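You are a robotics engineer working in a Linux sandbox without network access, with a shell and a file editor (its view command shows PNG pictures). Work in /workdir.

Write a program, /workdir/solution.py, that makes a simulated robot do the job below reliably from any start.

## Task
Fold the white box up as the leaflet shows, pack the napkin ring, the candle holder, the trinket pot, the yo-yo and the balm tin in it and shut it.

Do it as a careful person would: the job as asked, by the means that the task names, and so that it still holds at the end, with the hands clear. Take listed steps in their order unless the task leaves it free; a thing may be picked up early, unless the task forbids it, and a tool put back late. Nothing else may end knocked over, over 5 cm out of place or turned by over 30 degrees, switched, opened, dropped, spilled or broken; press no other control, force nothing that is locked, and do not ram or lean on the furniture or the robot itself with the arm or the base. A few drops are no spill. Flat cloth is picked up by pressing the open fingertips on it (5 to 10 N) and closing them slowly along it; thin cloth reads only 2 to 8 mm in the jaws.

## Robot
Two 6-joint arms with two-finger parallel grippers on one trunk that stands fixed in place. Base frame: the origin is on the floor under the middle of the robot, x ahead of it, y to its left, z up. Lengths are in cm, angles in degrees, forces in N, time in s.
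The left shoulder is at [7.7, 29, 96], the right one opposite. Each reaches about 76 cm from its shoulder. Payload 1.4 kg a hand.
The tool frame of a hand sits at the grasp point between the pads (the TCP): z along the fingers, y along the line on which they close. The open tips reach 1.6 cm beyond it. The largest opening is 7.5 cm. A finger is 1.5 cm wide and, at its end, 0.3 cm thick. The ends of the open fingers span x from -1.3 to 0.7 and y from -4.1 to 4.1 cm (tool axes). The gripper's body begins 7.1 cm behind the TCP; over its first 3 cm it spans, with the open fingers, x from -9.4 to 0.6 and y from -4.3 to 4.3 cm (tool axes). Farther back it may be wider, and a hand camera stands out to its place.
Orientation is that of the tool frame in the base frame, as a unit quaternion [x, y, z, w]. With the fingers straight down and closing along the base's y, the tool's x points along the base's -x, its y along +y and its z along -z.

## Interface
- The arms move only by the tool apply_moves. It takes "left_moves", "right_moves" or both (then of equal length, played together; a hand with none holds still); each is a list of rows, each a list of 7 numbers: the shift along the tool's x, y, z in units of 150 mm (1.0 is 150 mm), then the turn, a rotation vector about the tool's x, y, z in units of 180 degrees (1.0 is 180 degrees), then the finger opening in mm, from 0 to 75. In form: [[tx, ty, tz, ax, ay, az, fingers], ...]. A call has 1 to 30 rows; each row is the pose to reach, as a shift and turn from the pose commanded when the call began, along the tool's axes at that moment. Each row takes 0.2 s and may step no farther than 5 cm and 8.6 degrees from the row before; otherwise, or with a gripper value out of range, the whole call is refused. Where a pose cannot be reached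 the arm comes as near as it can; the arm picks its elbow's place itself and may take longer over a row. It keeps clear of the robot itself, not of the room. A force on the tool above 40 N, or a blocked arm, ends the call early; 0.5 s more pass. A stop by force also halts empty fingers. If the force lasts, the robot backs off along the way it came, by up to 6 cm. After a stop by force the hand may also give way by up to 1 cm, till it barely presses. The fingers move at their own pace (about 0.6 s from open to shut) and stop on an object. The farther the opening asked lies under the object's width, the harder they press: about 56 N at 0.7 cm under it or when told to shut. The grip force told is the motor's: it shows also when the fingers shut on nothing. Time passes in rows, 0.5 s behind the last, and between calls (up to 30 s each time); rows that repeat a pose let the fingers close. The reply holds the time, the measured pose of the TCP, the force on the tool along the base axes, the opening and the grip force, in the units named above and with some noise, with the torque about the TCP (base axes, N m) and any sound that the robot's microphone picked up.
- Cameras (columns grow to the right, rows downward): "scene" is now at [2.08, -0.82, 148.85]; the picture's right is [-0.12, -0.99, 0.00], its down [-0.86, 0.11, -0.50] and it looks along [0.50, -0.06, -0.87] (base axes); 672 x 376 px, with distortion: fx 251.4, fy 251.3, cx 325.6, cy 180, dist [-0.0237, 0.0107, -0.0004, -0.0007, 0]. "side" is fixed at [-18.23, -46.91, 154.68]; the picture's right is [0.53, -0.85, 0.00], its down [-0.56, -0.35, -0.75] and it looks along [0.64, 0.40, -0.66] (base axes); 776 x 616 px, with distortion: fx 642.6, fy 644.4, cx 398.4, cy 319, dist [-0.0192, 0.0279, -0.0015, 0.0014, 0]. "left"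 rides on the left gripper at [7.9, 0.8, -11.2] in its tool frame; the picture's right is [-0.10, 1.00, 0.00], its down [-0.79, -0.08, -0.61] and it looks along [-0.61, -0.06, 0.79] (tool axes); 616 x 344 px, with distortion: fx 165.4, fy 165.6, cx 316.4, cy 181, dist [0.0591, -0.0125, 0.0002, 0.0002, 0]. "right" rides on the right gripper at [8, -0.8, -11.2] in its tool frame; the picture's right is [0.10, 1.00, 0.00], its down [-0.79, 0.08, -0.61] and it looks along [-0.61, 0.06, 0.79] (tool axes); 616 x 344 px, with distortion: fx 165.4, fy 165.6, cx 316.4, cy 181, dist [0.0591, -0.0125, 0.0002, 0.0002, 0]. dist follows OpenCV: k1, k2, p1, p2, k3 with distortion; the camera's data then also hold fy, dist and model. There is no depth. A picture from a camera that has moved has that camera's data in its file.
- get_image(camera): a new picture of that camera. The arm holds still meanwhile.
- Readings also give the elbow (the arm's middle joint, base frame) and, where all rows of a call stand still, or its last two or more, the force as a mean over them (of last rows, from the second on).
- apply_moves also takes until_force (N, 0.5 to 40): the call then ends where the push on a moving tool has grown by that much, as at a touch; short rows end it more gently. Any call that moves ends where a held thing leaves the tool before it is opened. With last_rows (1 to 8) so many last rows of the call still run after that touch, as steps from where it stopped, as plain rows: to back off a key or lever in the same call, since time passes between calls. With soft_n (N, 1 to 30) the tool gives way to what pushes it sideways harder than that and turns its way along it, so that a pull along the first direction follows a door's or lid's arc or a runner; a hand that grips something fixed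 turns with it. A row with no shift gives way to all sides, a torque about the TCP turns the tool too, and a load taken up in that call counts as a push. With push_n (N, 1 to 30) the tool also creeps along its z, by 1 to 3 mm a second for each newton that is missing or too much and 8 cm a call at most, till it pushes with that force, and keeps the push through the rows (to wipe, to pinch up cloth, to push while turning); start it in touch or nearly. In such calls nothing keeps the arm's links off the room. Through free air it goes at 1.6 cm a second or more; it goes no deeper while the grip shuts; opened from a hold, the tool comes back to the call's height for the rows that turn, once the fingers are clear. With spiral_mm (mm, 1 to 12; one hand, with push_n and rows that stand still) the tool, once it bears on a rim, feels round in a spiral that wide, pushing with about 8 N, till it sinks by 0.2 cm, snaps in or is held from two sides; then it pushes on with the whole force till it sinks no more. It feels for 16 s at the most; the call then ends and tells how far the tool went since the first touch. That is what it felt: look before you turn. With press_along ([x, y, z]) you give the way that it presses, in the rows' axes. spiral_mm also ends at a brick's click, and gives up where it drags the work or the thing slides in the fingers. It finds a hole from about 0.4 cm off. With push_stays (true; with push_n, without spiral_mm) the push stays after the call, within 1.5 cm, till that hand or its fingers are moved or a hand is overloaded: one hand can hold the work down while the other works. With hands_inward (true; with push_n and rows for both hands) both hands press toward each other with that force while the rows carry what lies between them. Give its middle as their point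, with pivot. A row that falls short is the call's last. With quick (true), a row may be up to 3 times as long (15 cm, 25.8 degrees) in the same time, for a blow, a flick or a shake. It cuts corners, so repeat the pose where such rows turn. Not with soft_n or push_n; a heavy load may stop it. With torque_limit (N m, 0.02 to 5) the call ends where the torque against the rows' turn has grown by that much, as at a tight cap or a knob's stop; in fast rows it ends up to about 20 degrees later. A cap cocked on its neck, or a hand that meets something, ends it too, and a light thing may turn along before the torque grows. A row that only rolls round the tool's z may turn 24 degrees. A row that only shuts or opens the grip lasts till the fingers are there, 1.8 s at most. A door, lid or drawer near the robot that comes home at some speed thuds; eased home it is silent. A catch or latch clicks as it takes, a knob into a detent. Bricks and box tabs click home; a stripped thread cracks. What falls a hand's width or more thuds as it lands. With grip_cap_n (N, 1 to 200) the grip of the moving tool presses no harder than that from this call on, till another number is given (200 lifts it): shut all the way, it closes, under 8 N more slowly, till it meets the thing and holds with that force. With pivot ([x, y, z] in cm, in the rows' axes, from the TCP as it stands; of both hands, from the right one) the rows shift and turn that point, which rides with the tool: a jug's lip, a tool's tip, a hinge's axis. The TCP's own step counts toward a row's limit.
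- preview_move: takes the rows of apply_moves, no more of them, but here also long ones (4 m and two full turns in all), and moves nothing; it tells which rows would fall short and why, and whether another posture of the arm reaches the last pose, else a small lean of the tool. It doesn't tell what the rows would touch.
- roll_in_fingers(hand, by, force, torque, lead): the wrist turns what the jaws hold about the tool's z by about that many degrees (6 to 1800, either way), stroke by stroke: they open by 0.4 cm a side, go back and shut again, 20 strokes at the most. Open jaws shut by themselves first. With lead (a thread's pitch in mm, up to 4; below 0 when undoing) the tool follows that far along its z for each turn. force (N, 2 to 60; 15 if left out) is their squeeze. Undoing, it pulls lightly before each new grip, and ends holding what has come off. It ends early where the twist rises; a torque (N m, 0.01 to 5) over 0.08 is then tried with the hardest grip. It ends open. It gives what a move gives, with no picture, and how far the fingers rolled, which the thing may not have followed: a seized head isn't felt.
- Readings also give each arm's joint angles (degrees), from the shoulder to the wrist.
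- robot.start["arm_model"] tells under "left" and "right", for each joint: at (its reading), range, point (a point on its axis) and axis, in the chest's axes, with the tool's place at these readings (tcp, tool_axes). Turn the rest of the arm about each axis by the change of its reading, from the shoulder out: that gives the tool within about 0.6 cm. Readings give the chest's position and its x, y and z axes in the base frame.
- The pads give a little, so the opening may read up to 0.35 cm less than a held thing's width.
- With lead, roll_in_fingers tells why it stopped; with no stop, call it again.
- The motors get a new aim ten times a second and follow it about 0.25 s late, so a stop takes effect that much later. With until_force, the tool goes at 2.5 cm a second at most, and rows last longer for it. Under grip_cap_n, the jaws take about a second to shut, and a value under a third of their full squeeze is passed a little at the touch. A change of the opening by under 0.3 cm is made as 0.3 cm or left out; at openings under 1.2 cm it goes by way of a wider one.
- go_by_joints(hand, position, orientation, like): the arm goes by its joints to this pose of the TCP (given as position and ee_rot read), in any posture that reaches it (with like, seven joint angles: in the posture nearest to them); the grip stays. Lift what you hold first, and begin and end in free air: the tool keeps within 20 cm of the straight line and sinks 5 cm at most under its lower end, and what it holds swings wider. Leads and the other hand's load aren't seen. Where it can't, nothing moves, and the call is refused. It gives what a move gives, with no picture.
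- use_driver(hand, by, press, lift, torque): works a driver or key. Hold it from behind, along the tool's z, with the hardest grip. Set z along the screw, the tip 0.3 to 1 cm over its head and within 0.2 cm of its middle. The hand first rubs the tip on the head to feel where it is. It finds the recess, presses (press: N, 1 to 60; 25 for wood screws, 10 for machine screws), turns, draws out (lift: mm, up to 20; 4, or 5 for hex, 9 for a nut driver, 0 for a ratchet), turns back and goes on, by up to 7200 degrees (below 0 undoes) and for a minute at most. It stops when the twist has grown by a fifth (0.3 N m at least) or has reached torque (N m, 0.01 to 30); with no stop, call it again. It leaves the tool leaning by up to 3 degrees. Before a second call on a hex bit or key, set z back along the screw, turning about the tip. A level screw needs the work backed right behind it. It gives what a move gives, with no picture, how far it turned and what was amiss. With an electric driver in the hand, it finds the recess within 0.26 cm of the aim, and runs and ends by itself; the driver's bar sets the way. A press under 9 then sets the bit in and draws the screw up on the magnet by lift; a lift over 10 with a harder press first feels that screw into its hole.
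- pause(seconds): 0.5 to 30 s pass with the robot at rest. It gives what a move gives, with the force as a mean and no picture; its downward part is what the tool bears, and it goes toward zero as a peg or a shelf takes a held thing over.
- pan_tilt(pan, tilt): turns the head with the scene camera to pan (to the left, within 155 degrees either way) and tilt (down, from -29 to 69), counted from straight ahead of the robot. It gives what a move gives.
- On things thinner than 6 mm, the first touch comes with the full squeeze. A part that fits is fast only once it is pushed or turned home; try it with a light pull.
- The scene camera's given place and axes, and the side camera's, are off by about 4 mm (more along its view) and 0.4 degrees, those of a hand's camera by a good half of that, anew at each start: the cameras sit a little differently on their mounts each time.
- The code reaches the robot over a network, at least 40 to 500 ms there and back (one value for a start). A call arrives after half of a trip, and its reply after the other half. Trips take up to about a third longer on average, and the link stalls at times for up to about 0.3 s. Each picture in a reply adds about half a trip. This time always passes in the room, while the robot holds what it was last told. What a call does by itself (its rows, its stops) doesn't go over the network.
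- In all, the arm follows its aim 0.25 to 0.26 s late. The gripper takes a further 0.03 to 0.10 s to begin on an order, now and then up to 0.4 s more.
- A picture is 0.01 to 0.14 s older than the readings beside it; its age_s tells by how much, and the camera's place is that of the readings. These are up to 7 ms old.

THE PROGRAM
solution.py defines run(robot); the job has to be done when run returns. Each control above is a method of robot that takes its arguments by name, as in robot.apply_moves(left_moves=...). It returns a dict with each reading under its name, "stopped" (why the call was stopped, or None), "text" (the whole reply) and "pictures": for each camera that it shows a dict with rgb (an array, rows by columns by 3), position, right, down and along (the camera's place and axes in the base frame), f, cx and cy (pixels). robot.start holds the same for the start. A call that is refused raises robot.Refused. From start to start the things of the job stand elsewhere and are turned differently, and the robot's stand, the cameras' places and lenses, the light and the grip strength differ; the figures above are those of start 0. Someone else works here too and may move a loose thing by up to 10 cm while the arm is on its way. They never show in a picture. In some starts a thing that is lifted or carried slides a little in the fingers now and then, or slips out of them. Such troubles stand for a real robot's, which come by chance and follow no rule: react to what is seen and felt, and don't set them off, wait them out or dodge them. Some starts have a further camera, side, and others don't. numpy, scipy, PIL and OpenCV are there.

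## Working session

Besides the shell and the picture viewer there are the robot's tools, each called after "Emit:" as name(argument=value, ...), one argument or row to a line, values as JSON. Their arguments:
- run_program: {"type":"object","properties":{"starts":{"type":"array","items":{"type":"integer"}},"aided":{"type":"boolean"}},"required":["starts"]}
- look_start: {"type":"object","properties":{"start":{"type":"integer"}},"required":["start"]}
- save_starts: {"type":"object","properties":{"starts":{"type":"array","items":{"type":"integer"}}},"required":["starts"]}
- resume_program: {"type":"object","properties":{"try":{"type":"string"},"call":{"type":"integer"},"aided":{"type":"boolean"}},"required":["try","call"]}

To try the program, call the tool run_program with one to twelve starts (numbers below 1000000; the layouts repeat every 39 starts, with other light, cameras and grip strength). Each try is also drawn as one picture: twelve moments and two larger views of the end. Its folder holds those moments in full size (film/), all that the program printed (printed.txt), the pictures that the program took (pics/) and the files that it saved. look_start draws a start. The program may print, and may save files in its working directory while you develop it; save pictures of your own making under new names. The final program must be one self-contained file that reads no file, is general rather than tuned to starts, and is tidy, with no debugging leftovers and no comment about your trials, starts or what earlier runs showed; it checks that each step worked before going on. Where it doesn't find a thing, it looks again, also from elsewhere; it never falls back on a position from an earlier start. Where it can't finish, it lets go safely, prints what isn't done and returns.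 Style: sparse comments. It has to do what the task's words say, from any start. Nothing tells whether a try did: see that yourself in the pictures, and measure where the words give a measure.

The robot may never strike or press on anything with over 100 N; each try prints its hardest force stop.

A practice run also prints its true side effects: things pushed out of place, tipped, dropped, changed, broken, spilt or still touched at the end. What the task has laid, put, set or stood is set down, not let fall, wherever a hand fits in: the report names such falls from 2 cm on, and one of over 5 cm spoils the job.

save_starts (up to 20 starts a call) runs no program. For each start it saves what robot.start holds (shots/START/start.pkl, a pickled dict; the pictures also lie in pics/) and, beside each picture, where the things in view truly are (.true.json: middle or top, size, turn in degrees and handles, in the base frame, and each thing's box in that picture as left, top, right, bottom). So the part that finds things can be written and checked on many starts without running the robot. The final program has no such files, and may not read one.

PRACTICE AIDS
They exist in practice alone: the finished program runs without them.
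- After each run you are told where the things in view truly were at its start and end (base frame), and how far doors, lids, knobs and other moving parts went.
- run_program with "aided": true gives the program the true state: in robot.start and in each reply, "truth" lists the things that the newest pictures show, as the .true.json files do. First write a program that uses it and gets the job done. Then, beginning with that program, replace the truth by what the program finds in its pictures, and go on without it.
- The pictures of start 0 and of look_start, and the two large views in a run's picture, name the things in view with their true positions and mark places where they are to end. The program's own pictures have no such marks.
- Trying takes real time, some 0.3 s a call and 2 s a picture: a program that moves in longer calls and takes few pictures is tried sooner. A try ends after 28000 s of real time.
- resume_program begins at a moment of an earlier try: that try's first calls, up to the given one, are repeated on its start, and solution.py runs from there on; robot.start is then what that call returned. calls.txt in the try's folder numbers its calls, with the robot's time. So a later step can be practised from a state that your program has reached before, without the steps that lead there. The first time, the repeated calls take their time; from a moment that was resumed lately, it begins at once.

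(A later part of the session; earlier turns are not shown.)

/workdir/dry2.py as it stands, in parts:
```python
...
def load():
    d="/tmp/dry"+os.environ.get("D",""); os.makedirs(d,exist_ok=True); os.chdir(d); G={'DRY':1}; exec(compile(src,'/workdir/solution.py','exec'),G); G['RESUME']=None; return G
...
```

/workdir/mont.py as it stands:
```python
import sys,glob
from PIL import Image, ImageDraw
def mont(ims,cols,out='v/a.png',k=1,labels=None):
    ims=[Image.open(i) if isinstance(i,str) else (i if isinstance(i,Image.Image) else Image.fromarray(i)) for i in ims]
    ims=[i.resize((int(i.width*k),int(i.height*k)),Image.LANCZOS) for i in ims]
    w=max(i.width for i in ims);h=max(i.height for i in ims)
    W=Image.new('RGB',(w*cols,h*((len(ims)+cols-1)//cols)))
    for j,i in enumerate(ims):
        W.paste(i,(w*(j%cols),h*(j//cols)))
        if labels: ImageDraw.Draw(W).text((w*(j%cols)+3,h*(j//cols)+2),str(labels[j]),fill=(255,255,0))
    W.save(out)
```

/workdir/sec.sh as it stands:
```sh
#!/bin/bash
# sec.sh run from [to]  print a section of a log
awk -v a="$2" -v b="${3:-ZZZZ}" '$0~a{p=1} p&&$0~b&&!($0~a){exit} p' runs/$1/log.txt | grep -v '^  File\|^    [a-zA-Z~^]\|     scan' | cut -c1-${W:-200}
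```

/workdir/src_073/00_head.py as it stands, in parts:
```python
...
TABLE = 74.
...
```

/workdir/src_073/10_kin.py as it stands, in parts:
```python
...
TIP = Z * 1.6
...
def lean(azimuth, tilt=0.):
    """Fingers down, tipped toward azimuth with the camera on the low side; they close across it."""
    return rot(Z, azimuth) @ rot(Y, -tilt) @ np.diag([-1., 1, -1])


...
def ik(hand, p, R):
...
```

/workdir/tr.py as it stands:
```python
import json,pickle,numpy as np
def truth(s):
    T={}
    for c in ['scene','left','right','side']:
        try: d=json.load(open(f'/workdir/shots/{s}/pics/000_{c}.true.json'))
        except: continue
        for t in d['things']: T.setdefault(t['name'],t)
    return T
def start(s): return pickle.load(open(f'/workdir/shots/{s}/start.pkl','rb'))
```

```bash
cd /workdir && cat > t29.py <<'EOF'
from vs import *
F=pickle.load(open('truefit.pkl','rb'))
print({k:(round(F[k,'left'][0][3],1),round(F[k,'right'][0][3],1)) for k in range(39) if (k,'left') in F})
def J(h,e,p,R):
    q=ik(h,p-R@TIP-e[6:9],R); t=ik(h,p-R@TIP,R)
    return (np.nan if q is None else (q-e[:6])[2]),(np.nan if t is None else t[2])
for k in (34,18,0):
  e=F[k,'right'][0]; print(k,e[:9].round(1))
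  for nm,(bx,by),(x,y,az,t) in (('sideL',(39,18),(4,-2,78,40)),('sideL',(40.5,19.5),(4,-2,78,40)),('sideL',(40.5,22),(4,-2,78,40)),('sideR',(39,18),(-3,-2.5,72,38)),('wingL',(39,-1.5),(3,17,72,29)),('wingL',(40.5,0),(3,17,72,29)),('wingR',(39,-1.5),(-4,16,76,31)),('ear',(40,19),(0,-5.5,85,35)),('lid',(39,-1.5),(0,0,88,42))):
    R=lean(az,t); p=np.array([bx+x,by+y,TABLE+.6])
    print('  ',nm,bx,by,'contact',np.round(J('right',e,p,R)),*[np.round(J('right',e,p+(Z-R[:,2]*[b,b,0])*8.4,R)) for b in (0,.4,.8,1.3)])
EOF
python3 t29.py; W=170 ./sec.sh 072_start73 'steady right 4' 'steady right -3' | head -60
```

```text
{0: (np.float64(1.3), np.float64(-3.4)), 2: (np.float64(0.2), np.float64(3.1)), 3: (np.float64(-0.0), np.float64(-1.4)), 4: (np.float64(-0.3), np.float64(0.7)), 5: (np.float64(2.2), np.float64(0.2)), 6: (np.float64(0.3), np.float64(2.7)), 7: (np.float64(0.3), np.float64(0.0)), 8: (np.float64(1.9), np.float64(1.1)), 11: (np.float64(-4.2), np.float64(-2.4)), 12: (np.float64(1.6), np.float64(-2.7)), 14: (np.float64(-1.8), np.float64(1.7)), 15: (np.float64(-1.8), np.float64(6.5)), 16: (np.float64(1.2), np.float64(-2.4)), 17: (np.float64(2.0), np.float64(-0.0)), 18: (np.float64(-5.0), np.float64(1.2)), 19: (np.float64(2.0), np.float64(2.4)), 20: (np.float64(-0.7), np.float64(3.9)), 21: (np.float64(-3.8), np.float64(-1.0)), 22: (np.float64(3.4), np.float64(3.1)), 23: (np.float64(2.7), np.float64(2.4)), 24: (np.float64(-0.3), np.float64(0.6)), 25: (np.float64(1.9), np.float64(-4.5)), 26: (np.float64(-0.3), np.float64(-0.3)), 27: (np.float64(0.2), np.float64(2.9)), 28: (np.float64(1.0), np.float64(0.4)), 29: (np.float64(-0.8), np.float64(3.3)), 30: (np.float64(-4.8), np.float64(0.2)), 31: (np.float64(-1.3), np.float64(0.9)), 32: (np.float64(1.3), np.float64(0.0)), 33: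 (np.float64(1.3), np.float64(-4.4)), 34: (np.float64(-0.5), np.float64(-8.5)), 35: (np.float64(-0.6), np.float64(-1.3)), 37: (np.float64(1.7), np.float64(-0.3)), 38: (np.float64(-1.9), np.float64(3.4))}
34 [-0.1  0.7 -0.6 -8.5  1.3 -0.2 -4.1 -0.3  1. ]
   sideL 39 18 contact [54. 71.] [48. 66.] [59. 74.] [68. 81.] [77. 89.]
   sideL 40.5 19.5 contact [36. 60.] [23. 54.] [45. 64.] [57. 72.] [68. 81.]
   sideL 40.5 22 contact [nan 48.] [nan 40.] [25. 54.] [46. 64.] [60. 74.]
   sideR 39 18 contact [80. 90.] [76. 85.] [83. 92.] [90. 99.] [ 98. 106.]
   wingL 39 -1.5 contact [31. 56.] [nan 48.] [36. 57.] [49. 65.] [60. 74.]
   wingL 40.5 0 contact [nan 41.] [nan 23.] [nan 43.] [26. 53.] [46. 64.]
   wingR 39 -1.5 contact [73. 84.] [67. 78.] [74. 84.] [81. 90.] [88. 96.]
   ear 40 19 contact [62. 77.] [56. 71.] [64. 77.] [70. 83.] [77. 89.]
   lid 39 -1.5 contact [104. 115.] [100. 110.] [103. 113.] [105. 115.] [107. 117.]
18 [ 0.3  0.5  0.7  1.2  1.8 -0.7  0.8  0.1  0.5]
   sideL 39 18 contact [73. 71.] [68. 66.] [76. 74.] [83. 81.] [91. 89.]
   sideL 40.5 19.5 contact [62. 60.] [57. 54.] [67. 64.] [75. 72.] [83. 81.]
   sideL 40.5 22 contact [52. 48.] [45. 40.] [58. 54.] [67. 64.] [77. 74.]
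   sideR 39 18 contact [91. 90.] [87. 85.] [94. 92.] [100.  99.] [107. 106.]
   wingL 39 -1.5 contact [59. 56.] [52. 48.] [61. 57.] [68. 65.] [76. 74.]
   wingL 40.5 0 contact [45. 41.] [34. 23.] [48. 43.] [57. 53.] [67. 64.]
   wingR 39 -1.5 contact [85. 84.] [80. 78.] [86. 84.] [92. 90.] [98. 96.]
   ear 40 19 contact [79. 77.] [73. 71.] [80. 77.] [85. 83.] [91. 89.]
   lid 39 -1.5 contact [116. 115.] [112. 110.] [115. 113.] [117. 115.] [119. 117.]
0 [ 0.2  0.7  0.1 -3.4  0.6 -4.4 -1.4  0.1  0.7]
   sideL 39 18 contact [66. 71.] [62. 66.] [70. 74.] [78. 81.] [86. 89.]
   sideL 40.5 19.5 contact [54. 60.] [48. 54.] [60. 64.] [69. 72.] [78. 81.]
   sideL 40.5 22 contact [41. 48.] [32. 40.] [49. 54.] [60. 64.] [71. 74.]
   sideR 39 18 contact [87. 90.] [83. 85.] [90. 92.] [97. 99.] [104. 106.]
   wingL 39 -1.5 contact [51. 56.] [42. 48.] [53. 57.] [62. 65.] [70. 74.]
   wingL 40.5 0 contact [31. 41.] [nan 23.] [36. 43.] [49. 53.] [60. 64.]
   wingR 39 -1.5 contact [81. 84.] [76. 78.] [82. 84.] [88. 90.] [94. 96.]
   ear 40 19 contact [73. 77.] [67. 71.] [74. 77.] [80. 83.] [86. 89.]
   lid 39 -1.5 contact [111. 115.] [107. 110.] [110. 113.] [112. 115.] [114. 117.]
== steady right 4 -2 #230 t=422 real=607
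   #233 look r 0.97/173 moved 0.67 [39.   20.53] 1.7 err [0.6  1.53] 1.7
     holds | r [ 3.63 -2.23  0.03] e[-0.37 -0.23 -0.72] F[-7.3, -10.0, 26.7] w0.0 44.2 
== sweep side L #236 t=434 real=624
  poor look ('left',) 0.95 20 [0.37 0.43 1.17]
   #239 look s l 0.99/78 moved 0.10 [39.05 20.49] 1.6 err [0.55 1.29] 1.6 | side L 25 (25.0)
     38 est 38 f 6.1 side L 38.8 | l [-11.99   0.09   2.52] e[0.13 0.09 0.21] F[0.2, 0.3, -1.7] w0.0 43.6 
     51 est 51 f 8.0 side L 48.8 | l [-11.19   0.26   3.17] e[0.12 0.26 0.15] F[-2.3, 1.1, -1.5] w0.0 43.4 
     64 est 60 f 8.0 side L 56.1 | l [-10.47   0.47   3.58] e[-0.14  0.47 -0.03] F[-1.2, 0.1, -1.0] w0.0 43.0 
     77 est 81 f 8.0 side L 77.3 | l [-8.73  0.45  4.25] e[0.51 0.45 0.18] F[-7.8, 2.1, 2.6] w0.0 42.8 
     90 est 91 f 8.0 side L 87.3 | l [-7.89  0.45  4.34] e[0.2  0.45 0.2 ] F[-7.4, 0.0, 2.7] w0.0 43.6 
     103 est 106 f 8.6 side L 103.4 | l [-6.79  0.34  4.11] e[0.41 0.34 0.22] F[-6.8, 1.1, 3.3] w0.0 43.6 
     116 est 119 f 9.3 side L 117.6 | l [-5.9   0.35  3.81] e[0.48 0.35 0.24] F[-7.4, 1.7, 3.1] w0.0 43.6 
     129 est 132 f 10.0 side L 131.4 | l [-5.11  0.29  3.38] e[0.49 0.29 0.19] F[-5.2, -0.3, 3.9] w0.0 44.1 
     142 est 142 f 10.7 side L 140.9 | l [-4.61  0.33  2.86] e[0.31 0.33 0.21] F[-7.9, 0.3, 10.6] w0.0 43.9 
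     155 est 153 f 11.3 side L 152.2 | l [-4.26  0.2   2.15] e[0.13 0.2  0.19] F[-8.0, 3.6, 17.6] w0.0 43.4 
     159 est 156 f 11.5 side L 157.3 | l [-4.13  0.17  1.93] e[0.13 0.17 0.19] F[-5.8, 3.2, 9.9] w0.0 43.6 
  poor look ('left',) 0.99 67 [0.01 0.46 0.07]
   #258 look s l 0.99/154 moved 1.04 [39.57 21.1 ] 0.7 err [0.57 1.3 ] 1.7 | side L 85 (85.5) | front ear L -30 (-30.8) | back ear L -31 (-30.8)
```

```bash
cd /workdir && cat src/35_room.py && grep -n "arm_parts" -A22 src/20_box.py src/30_see.py | head -60; grep -n "arm_parts\|error\[" src/*.py dry3.py
```

```text
# name: radius, height, radius of the clearest rim, and rings of a tint (from, to, tint, spread);
# a second ring's brightness counts from the first one's
THINGS = {
    'balm tin': (2.4, 1.9, 2.4, [(.8, 2., (-.06, -.56, .45), (.08, .28, .5))]),
    'yo-yo': (2.5, 2.1, 2.45, [(.8, 2., (.72, .02, -.52), (.2, .12, .45))]),
    'candle holder': (2.7, 2.1, 1.85, [(.5, 1.4, (-.23, .21, .7), (.07, .07, .45)), (2.15, 2.5, (-.05, -.06, -.45), (.08, .1, .35))]),
    'napkin ring': (2.3, 2., 2.3, [(1.7, 2.05, (-.17, .12, .45), (.07, .07, .45)), (.3, 1., (-.1, .08, -.85), (.18, .15, .4))]),
    'trinket pot': (2.2, 2.2, 2.2, [(.7, 1.7, (.04, .125, -.42), (.07, .06, .35))])}
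LEAFLET_LEAN = .42


def circle(degrees):
    return np.stack([np.cos(np.radians(degrees)), np.sin(np.radians(degrees)), 0 * degrees], -1)


def spot(view, name, feet):
    """Which of these places a thing most likely stands on, and how well it matches."""
    _, height, _, rings = THINGS[name]
    score, level = np.ones(len(feet)), 0
    for low, high, tint, spread in rings:
        ring = (np.linspace(low, high, 3)[:, None, None] * circle(np.arange(0, 360, 30.))).reshape(-1, 3)
        tints, ok = view.tints(feet[:, None] + Z * height + ring)
        like = np.sum(np.sqrt(likeness(tints - level, tint, spread)) * ok, 1) / np.maximum(ok.sum(1), .7 * len(ring))
        score = np.minimum(score, like ** 2)
        level = tints.mean(1, keepdims=True) * Z
    return feet[score.argmax()], score.max()


def pinpoint(view, name, foot):
    """Go by the far half of the top's rim, the only edge that the thing's own side does not blur."""
    _, height, rim, rings = THINGS[name]
    away = foot - view.p
    arc = circle(np.degrees(np.arctan2(away[1], away[0])) + np.arange(-100, 101, 8.))
    gap = max(.15, 1.1 * np.linalg.norm(away) / view.f[0])
    near = foot + cuboid(np.arange(-1.2, 1.21, .08), np.arange(-1.2, 1.21, .08), [0.])
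    (inside, ok), (outside, ok_too) = (view.tints(near[:, None] + Z * height + arc * r) for r in (rim - gap, rim + gap))
    way = unit(np.multiply(rings[0][2], [1, 1, .15]))
    edge = np.sum(np.sqrt(np.clip((inside - outside) @ way, 0, .6)) * ok * ok_too, 1)
    return near[edge.argmax()] if (ok & ok_too).mean() > .6 else foot


class Room:
    """Where there is bare table, and how far the leaflet lets a hand go."""

    def __init__(self, view, box):
        self.xs, self.ys = np.arange(10, 90, .5), np.arange(-55, 60, .5)
        grid = np.stack(np.meshgrid(self.xs, self.ys, [TABLE], indexing='ij'), -1)[:, :, 0]
        tints, ok = view.tints(grid)
        like = likeness(tints, 0, (.1, .1, .9))
        blank = box.distance(grid.reshape(-1, 3)).reshape(like.shape) < 1
        disc = cv2.getStructuringElement(cv2.MORPH_ELLIPSE, (19, 19))
        top = cv2.morphologyEx(((like > .4) & ok | blank).astype(np.uint8), cv2.MORPH_OPEN, np.ones((5, 5), np.uint8))
        top = cv2.morphologyEx(cv2.morphologyEx(top, cv2.MORPH_CLOSE, disc), cv2.MORPH_OPEN, disc)
        labels = cv2.connectedComponents(top)[1]
        top = labels == labels[self.cell(box.c)]
        self.inland = distance_transform_edt(top) / 2
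        beyond = ~top & ok & (self.xs[:, None] > 42)
        self.far = np.where(top.any(0) & beyond.any(0), self.xs[beyond.argmax(0)], 90)
        self.right = self.ys[np.argmax(top.sum(0) > 60)]
        self.far[self.ys < self.right + 4] = 90
        near_top = (distance_transform_edt(~top) < 8) & (self.xs[:, None] < self.far - 1) & (self.ys < 40)
        self.feet = grid[near_top]

    def cell(self, P):
        return tuple(np.clip(np.rint((P[..., k] - axis[0]) * 2).astype(int), 0, len(axis) - 1) for k, axis in enumerate((self.xs, self.ys)))

    def to_leaflet(self, P):
        aside = np.arange(-6, 7)
        ahead = self.far[self.cell(P[:, None] + aside[:, None] * Y)[1]] + (P[:, 2:] - TABLE) * LEAFLET_LEAN - P[:, :1]
        return np.maximum(.9 * ahead, abs(aside)).min()

    def gap(self, parts):
        """The least distance of an arm from leaflet, platform and table; the fingers may touch the table."""
        hand = np.concatenate(parts[:6])
        platform = np.maximum(0, np.c_[hand[:, 0] - 17.3, abs(hand[:, 1]) - 45.5, abs(hand[:, 2] - 86.5) - 3])
        return min(self.to_leaflet(np.concatenate(parts[:6] + parts[8:])), np.linalg.norm(platform, axis=1).min(),
                   np.concatenate(parts[2:6])[:, 2].min() - TABLE + 1)


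src/30_see.py:20:def arm_parts(hand, q, shift, width):
src/30_see.py-21-    """Convex lumps that together cover an arm."""
src/30_see.py-22-    p, R, joints, axes = chain(hand, q)
src/30_see.py-23-    side = SIDE[hand]
src/30_see.py-24-    finger = FINGER + Y * width / 2
src/30_see.py-25-    tool = [finger, finger * [1, -1, 1], cuboid(np.linspace(-9.4, .8, 6), (-4.6, 0, 4.6), (-10.5, -7.1)),
src/30_see.py-26-            tube((-4.4, 0, -10), (-4.4, 0, -21), 3.6),
src/30_see.py-27-            cuboid((6.6, 10.2), (.8 * side - 1.8, .8 * side + 1.8), (-13.8, -10.2)),
src/30_see.py-28-            tube((-1, 0, -15), (8, .8 * side, -12.5), 1)]
src/30_see.py-29-    elbow = joints[2]
src/30_see.py-30-    bend = elbow + rot(Z, -side * q[0]) @ rot(Y, q[1] + q[2] - 90) @ [2, 0, 6]
src/30_see.py-31-    links = [tube(joints[1] - Z * 6, elbow, 3.8), tube(elbow * 1.4 - bend * .4, bend * 1.4 - elbow * .4, 4.8),
src/30_see.py-32-             tube(bend, joints[3], 3.6), tube(joints[3], joints[4], 3.6), tube(joints[4], joints[4] + side * axes[4] * 9, 3.3)]
src/30_see.py-33-    return [part @ R.T + p + shift for part in tool] + [part + shift for part in links]
src/30_see.py-34-
src/30_see.py-35-
src/30_see.py-36-class View:
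src/30_see.py-37-    """A picture, its camera's pose and what the robot itself hides in it."""
src/30_see.py-38-
src/30_see.py-39-    def __init__(self, picture, p, R, slack, parts=()):
src/30_see.py-40-        self.rgb = picture['rgb'].astype(np.float32)
src/30_see.py-41-        self.p, self.R, self.slack = p, R, np.repeat(slack, 3)
src/30_see.py-42-        self.f = np.array([picture['f'], picture.get('fy', picture['f'])])
src/30_see.py:20:def arm_parts(hand, q, shift, width):
src/40_arm.py:32:        p, R = fk(self.hand, (self.read() if q is None else q) + self.error[:6])
src/40_arm.py:33:        return p + R @ TIP + self.error[6:9], R
src/40_arm.py:36:        q = ik(self.hand, p - R @ TIP - self.error[6:9], R)
src/40_arm.py:37:        return None if q is None else q - self.error[:6]
src/40_arm.py:55:        return arm_parts(self.hand, q + self.error[:6], self.error[6:9], self.width if width is None else width)
src/50_rig.py:53:            return p + error[:3], turned(error[3:]) @ R
src/50_rig.py:54:        (p0, R0), (p1, R1) = fk(camera, q), fk(camera, q + error[:6])
src/50_rig.py:55:        return p1 + error[6:9] + R1 @ ((p - p0) @ R0 + error[9:12]), R1 @ turned(error[12:]) @ R0.T @ R
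```

```bash
cd /workdir && cat src/77_close.py && cat src/74_pack.py
```

```text
# ---------------------------------------------------------------- shutting

LID_OUTLOOK = 0, -14, 14, roll(55)


class Closer(Packer):
    def behind_lid(self, back, lid, r=4.8):
        return self.box.on('lid', 0, 13.02 + r, -.2, back=back, lid=lid)

    def look_at_lid(self, states):
        """From above a lid ajar looks shut, so the right hand looks along it too. The first state is the likeliest."""
        def fitting(angles):
            box, seen = copy.deepcopy(self.box), [copy.copy(view) for view in views]
            box.a['back'], box.a['lid'], box.a['flap'] = angles
            fit(seen, box, np.r_[1, 1, 2, [3 if name in ('back', 'lid', 'flap') else 1 for name in NAMES[1:]]], [8, 5, 3, 2, 2])
            return outline_support(seen, box) * (1.1 if angles is states[0] else 1), box

        views = [self.view('scene'), self.view('right')]
        for _ in range(2):
            support, box = max(map(fitting, states), key=lambda result: result[0])
            log('   lid', support, *[f"{box.a[n]:.0f} ({DEV.now(n)})" for n in ('back', 'lid', 'flap')])  #D
            if support < 60:
                self.look('scene', loose={'back': (-4, 100)})
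                raise Moved('the box has moved')
            self.box.c, self.box.yaw = box.c, box.yaw
        self.box.a.update({name: box.a[name] for name in ('back', 'lid', 'flap')})

    def find_lid(self):
        self.park(self.left)
        self.hover(self.right, *self.box.pose(*LID_OUTLOOK), grip=0, height=14)
        ajar = (0, 0), (16, 2), (40, 8), (57, 5), (55, 25), (52, 52), (70, 52), (90, 58), (90, 70)
        self.look_at_lid([(88, 92, 87), (88, 86, 92), (88, 79, 96)] + [(*lid, flap) for lid in ajar for flap in (30, 49, 66)])

    def lift_lid(self):
        """Lift back wall and lid by the flap, so that a finger fits under them."""
        arm, box = self.left, self.box
        DEV.step('lift', 'flap', 'lid', 'back')  #D

        def pinch(share, out=2.4):
            back, lid, flap = 42 * share, 28 * share, box.a['flap'] - 8 * share
            return box.on('flap', 0, 27.8 + out, back=back, lid=lid, flap=flap), box.B @ roll(back + lid + flap - 90, 25)

        self.hover(arm, *pinch(0, 8), grip=25)
        self.look('left', loose={'flap': (box.a['flap'] - 14, box.a['flap'] + 14)})
        arm.move(pinch(0, 8), pinch(0, 5.5), hold=2, cap=10)
        arm.true_up()
        arm.move(pinch(0), step=.8)
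        arm.move(grip=0, hold=6)
        DEV.say('pinched', 'flap', arms=[arm])  #D
        if not .1 < arm.width < 1:
            raise Failed('the flap is not in the fingers')
        arm.move(*map(pinch, np.linspace(.1, 1, 10)), step=1.2, turn=4, hold=2)
        DEV.say('lifted', 'back', 'lid', 'flap', arms=[arm])  #D
        arm.move(*map(pinch, np.linspace(.9, .5, 5)), step=1.5, turn=5)
        arm.move(grip=30, hold=3)
        arm.move(pinch(.47, 7))
        box.a.update(back=16, lid=2, flap=box.a['flap'] - 1)

    def raise_lid(self):
        """Stand the back wall up once, so that it stays half way, and remain behind the lid."""
        arm, box = self.left, self.box
        DEV.step('raise', 'flap', 'lid', 'back', 'wing L', 'wing R')  #D
        arm.trim = np.zeros(6)
        arm.move(box.pose(0, 35, 12, roll(-30)), box.pose(0, 33, 3, roll(-55)), grip=0, cap=200)
        arm.move(box.pose(0, 25, 2, roll(-57)), box.pose(0, 23, 6, roll(-64)), box.pose(0, 21, 9, roll(-68)), step=1.2)
        arm.move(box.pose(0, 15, 12, roll(-68)), box.pose(0, 11, 10.5, roll(-65)), step=1.2, hold=1, force=box.B @ [0, -3, 0])
        arm.move((self.behind_lid(66, 29, 4.5), box.B @ roll(-62)), (self.behind_lid(80, 32, 4.5), box.B @ roll(-60)),
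                 step=.6, hold=2, force=box.B @ [0, -5, -1])
        DEV.say('up', 'back', 'lid')  #D
        arm.move((self.behind_lid(50, 18, 4.5), box.B @ roll(-65)), step=1, hold=1, force=NOTHING)
        box.a.update(back=57, lid=3)

    def straddle(self, slope):
        """One fingertip on the back wall and one on the lid, which rises by slope."""
        top, low = self.behind_lid(90, 90 - slope), self.box.at(0, 8.1, 4.2)
        _, y, z = (top - low) @ self.box.B
        return (top + low) / 2, self.box.B @ roll(np.degrees(np.arctan2(-z, -y))), 10 * math.hypot(y, z)

    def bring_lid_over(self):
        """The right fingers keep the box from sliding while the left ones tip the lid over it."""
        left, right, box = self.left, self.right, self.box
        DEV.step('over', 'flap', 'lid', 'back', 'front', 'wing L', 'wing R')  #D

        def pose(back, lid, swing, width):
            R = box.B @ roll(-swing)
            return self.behind_lid(back, lid) + R[:, 1] * width / 2, R, width * 10

        self.rise(right)
        right.move(box.pose(0, -13, 10, roll(40)), box.pose(0, -10.5, 4.2, roll(55)), step=2, hold=2)
        right.true_up()
        right.to(box.at(0, -8.3, 4.2), step=.6, hold=1)
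        left.move(*(pose(50, 14, 65, width) for width in (1.5, 3, 4.5, 6)), step=.5, hold=1)
        for stage, down in (((85, 25, 60, 6.6), 1), ((90, 42, 56, 6.6), 2), ((90, 55, 47, 6), 3)):
            self.play({left: left.plan(pose(*stage), step=.6, turn=3, hold=2, force=box.B @ [0, -3, -down]),
                       right: right.plan(hold=2, force=box.B @ [0, 3, 0])})
            DEV.say(stage, 'back', 'lid')  #D
        left.move(self.straddle(31), step=.5, turn=3, hold=2, force=box.B @ [0, -4, -3])
        self.play({left: left.plan(hold=2, force=box.B @ [0, -1, -3]),
                   right: right.plan(box.pose(0, -13, 6, roll(55)), box.pose(*LID_OUTLOOK), hold=2, force=NOTHING)})
        self.look_at_lid([(*lid, box.a['flap']) for lid in ((90, 58), (90, 40), (86, 68), (88, 80))])

    def tuck(self):
        """The right jaws bend the flap under and take the lid down, the left ones push back and finish."""
        left, right, box = self.left, self.right, self.box
        DEV.step('tuck', 'flap', 'lid', 'back', 'front', 'wing L', 'wing R')  #D
        slope, rest, R = 180 - box.a['back'] - box.a['lid'], box.a['flap'], box.B @ roll(55)

        def at_flap(slope, flap, off=.15):
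            return box.on('flap', 0, 30.3, -off, back=90, lid=90 - slope, flap=flap) + R[:, 1] * 1.5, R

        def push(slope, flap, left_slope, down=0):
            size = min(.5 * (flap - rest), crease_moment(.5, flap)) / 2.5
            c, s = cos_sin(slope)
            self.play({left: left.plan(self.straddle(left_slope), step=.3, turn=2, hold=3, force=box.B @ [0, -size * c, -3]),
                       right: right.plan(at_flap(slope, flap), step=.3, hold=3, force=box.B @ [0, c, -.7 * s] * size - Z * down)})
            DEV.say(f'e{slope:.0f} f{flap:.0f}', 'back', 'lid', 'flap')  #D

        if not 20 < slope < 42:
            raise Failed('the lid does not come over')
        right.move(at_flap(slope, rest, 1.2), grip=30, hold=2)
        right.true_up()
        right.contact = TIP - Y * 1.5
        for flap in (rest, 75, 95, 112):
            push(slope, max(flap, rest), 31)
        for stage in ((22, 110, 25, 1), (17, 107, 20, 2), (14, 104, 16, 3), (12, 102, 13, 3)):
            push(*stage)
        self.play({left: left.plan(hold=4, force=box.B @ [0, -2, -6]),
                   right: right.plan((at_flap(12, 90, 1.5)[0] + Z * .3, R), step=.3, hold=2, force=NOTHING)})
        DEV.say('let go', 'back', 'lid', 'flap')  #D
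        right.move(box.pose(0, -11, 11, roll(45)), grip=0)
        left.move(self.straddle(3), step=.3, turn=2, hold=3, force=box.B @ [0, -2, -7])
        DEV.say('down', 'back', 'lid', 'flap')  #D
        box.a.update(lid=88, flap=90)

    def press_shut(self):
        left, right, box = self.left, self.right, self.box
        DEV.step('press', 'flap', 'lid', 'back', 'front', 'rim', 'inner', 'wing L', 'wing R')  #D
        right.contact = TIP
        right.move(box.pose(0, -5.3, 10, roll(30)), grip=0, hold=2)
        right.true_up()
        for z in (8.8, 8, 7.2, 6.5, 5.9, 5.3):
            right.to(box.at(0, -5.3, z), step=.5, hold=2)
            DEV.say(f'z{z}', 'back', 'lid', 'flap', arms=[right])  #D
            blocked = right.pose()[0][2] - right.aim[0][2] > .55
            if blocked:
                right.to(box.at(0, -5.3, 12), step=1)
                break
        DEV.say('pressed', 'back', 'lid', 'flap')  #D
        if left.force.any():
            left.move(force=NOTHING, hold=1)
            left.move((left.aim[0] + box.B @ [0, 2, 3], left.aim[1]), box.pose(0, 18, 14, roll(-20)))
        if blocked:
            raise Failed('something is under the lid')
        # towing the box by its front wall works the tabs up a little
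        right.move(*(box.pose(0, y, z, roll(30)) for y, z in ((-5.3, 6.5), (-7.35, 6.5), (-7.35, 5.3))), step=.5)
        right.press(16)
        DEV.say('rim', 'front', 'rim', 'inner', arms=[right])  #D
        right.to(box.at(0, -7.35, 9), step=.5, force=NOTHING)
        box.a.update(back=89, lid=91, flap=89)


# ---------------------------------------------------------------- packing

# the four corners of the box and its middle, with the tilt at which the tapered fingers clear the walls there
BERTHS = [(1, 1, 33), (-1, 1, 33), (1, -1, 21), (-1, -1, 21), (0, 0, 27)]
TILTS = {name: tilt for name, (_, _, tilt) in zip(THINGS, BERTHS)}
SEARCHES = [((34, -12, 20), lean(20, 0)), ((29, -24, 17), lean(10, -30)), ((28, -4, 17), lean(45, -30)),
            ((40, 2, 20), lean(30, 20)), ((50, -14, 18), lean(15, 30))]


def bearing(arm, p):
    return np.degrees(np.arctan2(p[1] - 30 * SIDE[arm.hand], p[0] - 6))


class Packer(Folder):
    def locate(self, names):
        """Find things from the head, and from the right hand where that fails."""
        self.park(*self.arms)
        feet = self.room.feet[self.box.distance(self.room.feet) > 1.5]
        for outlook in (None, *SEARCHES):
            if names and outlook:
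                self.right.swing(np.add(outlook[0], Z * TABLE), outlook[1], grip=75, hold=2)
            if names:
                view = self.view('right' if outlook else 'scene')
                names = [name for name in names if not self.see(view, name, feet)]
        if names:
            raise Failed('I cannot find the ' + ' and the '.join(names))

    def see(self, view, name, feet, least=.42):
        foot, score = spot(view, name, feet)
        if score > least:
            self.things[name] = foot = pinpoint(view, name, foot)
        DEV.thing(name, foot, score, view.told[0])  #D
        return score > least

    def look_inside(self, name):
        """Note where in the box a thing lies, if it does."""
        self.hover(self.right, *self.box.pose(0, 0, 0, lean(90, 29)), grip=75, height=11)
        self.look('right')
        feet = self.box.c + cuboid(np.arange(-5.4, 5.5, .3), np.arange(-5.4, 5.5, .3), [CARD]) @ self.box.B.T
        for other in (name, *self.packed):
            foot, score = spot(self.views[-1], other, feet)
            if score > .3:
                self.packed[other] = self.box.local(foot)
            DEV.thing(other, foot, score, 'inside')  #D
        return name in self.packed

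    def grip_pose(self, name, foot, azimuth, tilt):
        return foot + Z * (THINGS[name][1] - 1), lean(azimuth, tilt)

    def best_grip(self, name, foot, arms, tilts, turns=range(-135, 136, 15)):
        """The easiest way for the open fingers to stand around a thing at foot: arm, azimuth and tilt."""
        others, width = [n for n in self.things if n != name], min(7.5, 2 * THINGS[name][0] + 1.5)
        ways = [(abs(tilt - 25) / 12 + abs(turn) / 60 + 2 * (arm is self.left), arm, bearing(arm, foot) + turn, tilt)
                for arm in arms for tilt in tilts for turn in turns]
        best = .15, None
        for _, arm, azimuth, tilt in sorted(ways, key=lambda way: way[0]):
            p, R = self.grip_pose(name, foot, azimuth, tilt)
            gap = self.clearance(arm, p, R, width, others)
            if gap > best[0]:
                gap = min(gap, arm.joints(p, R)[2] / 30 - 1)  # a stretched arm is less true
            if gap > best[0] and self.clearance(arm, *self.above(arm, p, R, 9), 7.5) > .3:
                best = gap, (arm, azimuth, tilt)
                if gap > .7:
                    break
        return best[1]

    def holds(self, arm, name):
        return abs(arm.width - 2 * THINGS[name][0] + .1) < .5

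    def pick(self, name, arm, azimuth, tilt):
        DEV.step(f'pick {name} {arm.hand} {azimuth:.0f} {tilt}')  #D
        was, width = self.things.pop(name), min(75, 20 * THINGS[name][0] + 15)
        near = was + cuboid(np.arange(-13, 13, .4), np.arange(-13, 13, .4), [0.])
        for _ in range(2):
            self.hover(arm, *self.grip_pose(name, was, azimuth, tilt), grip=75)
            view = self.view(arm.hand)
            # in the hand's shadow it matches poorly, which will do if it is just where it was
            if not (self.see(view, name, near[self.box.distance(near) > 1.5])
                    or self.see(view, name, near[np.linalg.norm(near - was, axis=1) < 1.3], .14)):
                raise Moved(f'the {name} is not where it was')
            off, was = np.linalg.norm(self.things[name] - was), self.things[name]
            if off > 3.5:
                raise Moved(f'the {name} has moved')
            if off < 1.5:
                break
        p, R = self.grip_pose(name, self.things.pop(name), azimuth, tilt)
        arm.move((p + Z * 2.3, R), grip=width, step=2, hold=2, cap=15)
        arm.true_up()
        arm.to(p, step=.8, hold=1)
        arm.move(grip=0, hold=7)
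        DEV.say('gripped', arms=[arm])  #D
        if not self.holds(arm, name):
            raise Moved(f'the {name} is not in the fingers')
        self.carried = arm, p, R

    def carry(self, arm, name, foot, azimuth, tilt):
        """Bring the held thing to foot, low but for where walls are in the way; set it down and open the jaws a little."""
        p, R = self.grip_pose(name, foot, azimuth, tilt)
        low = TABLE + THINGS[name][1] - 1
        start, held = self.above(arm, *arm.aim, low - TABLE + 3.2)
        shares = np.linspace(0, 1, 41)
        line = start + (p - start) * [1, 1, 0] * shares[:, None]
        walled = np.flatnonzero(self.box.distance(line, standing=True) < 6.5)
        k = max(0, walled[0] - 1) if len(walled) else 20
        half, over = held @ turned(turn_of(held.T @ R) * shares[k]), self.above(arm, p, R, low - TABLE + (6.6 if len(walled) else 3.2))
        for way in ([(start, held), (line[k], half)], [(np.r_[line[k, :2], over[0][2]], half), over], [(p + Z * 1.1, R)]):
            arm.move(*way, step=2, turn=5, hold=2)
            DEV.say('carry', arms=[arm])  #D
            if not self.holds(arm, name):
                self.carried = None
                raise Moved(f'the {name} has slipped out')
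            arm.true_up()
        self.carried = None
        arm.to(p, step=.4, hold=2)
        DEV.thing(name, foot, 0, 'down')  #D
        arm.move(grip=20 * THINGS[name][0] + 5, hold=4)

    def shift(self, name, fits):
        """Move a thing to the nearest bare place that fits and where the right hand can take it again; false if there is none."""
        way = self.best_grip(name, self.things[name], self.arms, (22, 10, 0, 32, 40, 47, -15, -30, -37))
        if way is None:
            return False
        arm, _, tilt = way
        feet = self.room.feet[(self.room.inland[self.room.cell(self.room.feet)] > 4) & (self.room.feet[:, 0] > 28)][::3]
        apart = np.min([np.linalg.norm(feet - p, axis=1) for n, p in self.things.items() if n != name] + [np.full(len(feet), 9)], 0)
        cost = np.linalg.norm(feet - self.things[name], axis=1) + 5 * (9 - apart)
        good = (apart > 6) & fits(feet) & (np.linalg.norm(feet[:, :2] - [6, -30], axis=1) < 54)
        for foot in feet[good][np.argsort(cost[good])][:240:4]:
            down = self.best_grip(name, foot, [arm], [tilt], range(-90, 91, 30))
            if down and self.best_grip(name, foot, [self.right], [TILTS[name]], range(-90, 91, 30)):
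                break
        else:
            return False
        self.park(*(other for other in self.arms if other is not arm))
        self.pick(name, *way)
        DEV.step(f'shift {name} to {foot[:2]}')  #D
        self.carry(arm, name, foot, down[1], tilt)
        self.things[name] = foot
        arm.move(grip=min(75, 20 * THINGS[name][0] + 15), hold=1)
        self.rise(arm)
        return True

    def berth(self, radius):
        """The first free place that leaves room for the flap, or else the top of what lies there: spot, side and tilt."""
        def overlap(at):
            return max((THINGS[n][0] + radius - np.linalg.norm(p - at) for n, p in self.packed.items()), default=0)

        options = []
        for sx, sy, tilt in BERTHS:
            at = np.array([(4.7 - radius) * sx, {-1: radius / 2 - 4.75, 0: .7, 1: 7 - radius}[sy], CARD])
            if not sx:
                at = min(at + cuboid(np.linspace(-.6, .6, 7), np.linspace(-.6, .6, 7), [0.]), key=overlap)
            options.append((at, sx, tilt, 0) if overlap(at) < .6 else (at + Z * 2.2, 0, tilt, 9 - overlap(at)))
        return min(options, key=lambda option: option[3])[:3]

    def pack(self, name):
        """The fingers don't fit into a corner, so a thing is set down short of it and pushed there."""
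        arm, box, radius = self.right, self.box, THINGS[name][0]
        at, sx, tilt = self.berth(radius)
        if not self.best_grip(name, self.things[name], [arm], [tilt]):
            self.shift(name, lambda feet: box.distance(feet) > 8)
        way = self.best_grip(name, self.things[name], [arm], [tilt, TILTS[name]])
        if way is None:
            raise Failed(f'I cannot reach the {name}')
        self.pick(name, *way)
        DEV.step('pack ' + name)  #D
        self.carry(arm, name, box.at(*at), box.yaw + 90, way[2])
        if sx:
            R = box.B @ rot(Y, -19 * sx) @ lean(90, way[2])
            p = box.at(sx * (8.65 - 3 * radius), at[1], 1.2) - R[:, 1] * sx * (radius + .25)
            arm.move((p, R), step=.3, turn=3, hold=2)
            arm.move((p - box.B @ X * .25 * sx + Z * .3, R), self.above(arm, p - box.B @ X * sx * 2, R, 7), step=1)
        if not self.look_inside(name):
            raise Moved(f'the {name} is not in the box')
```

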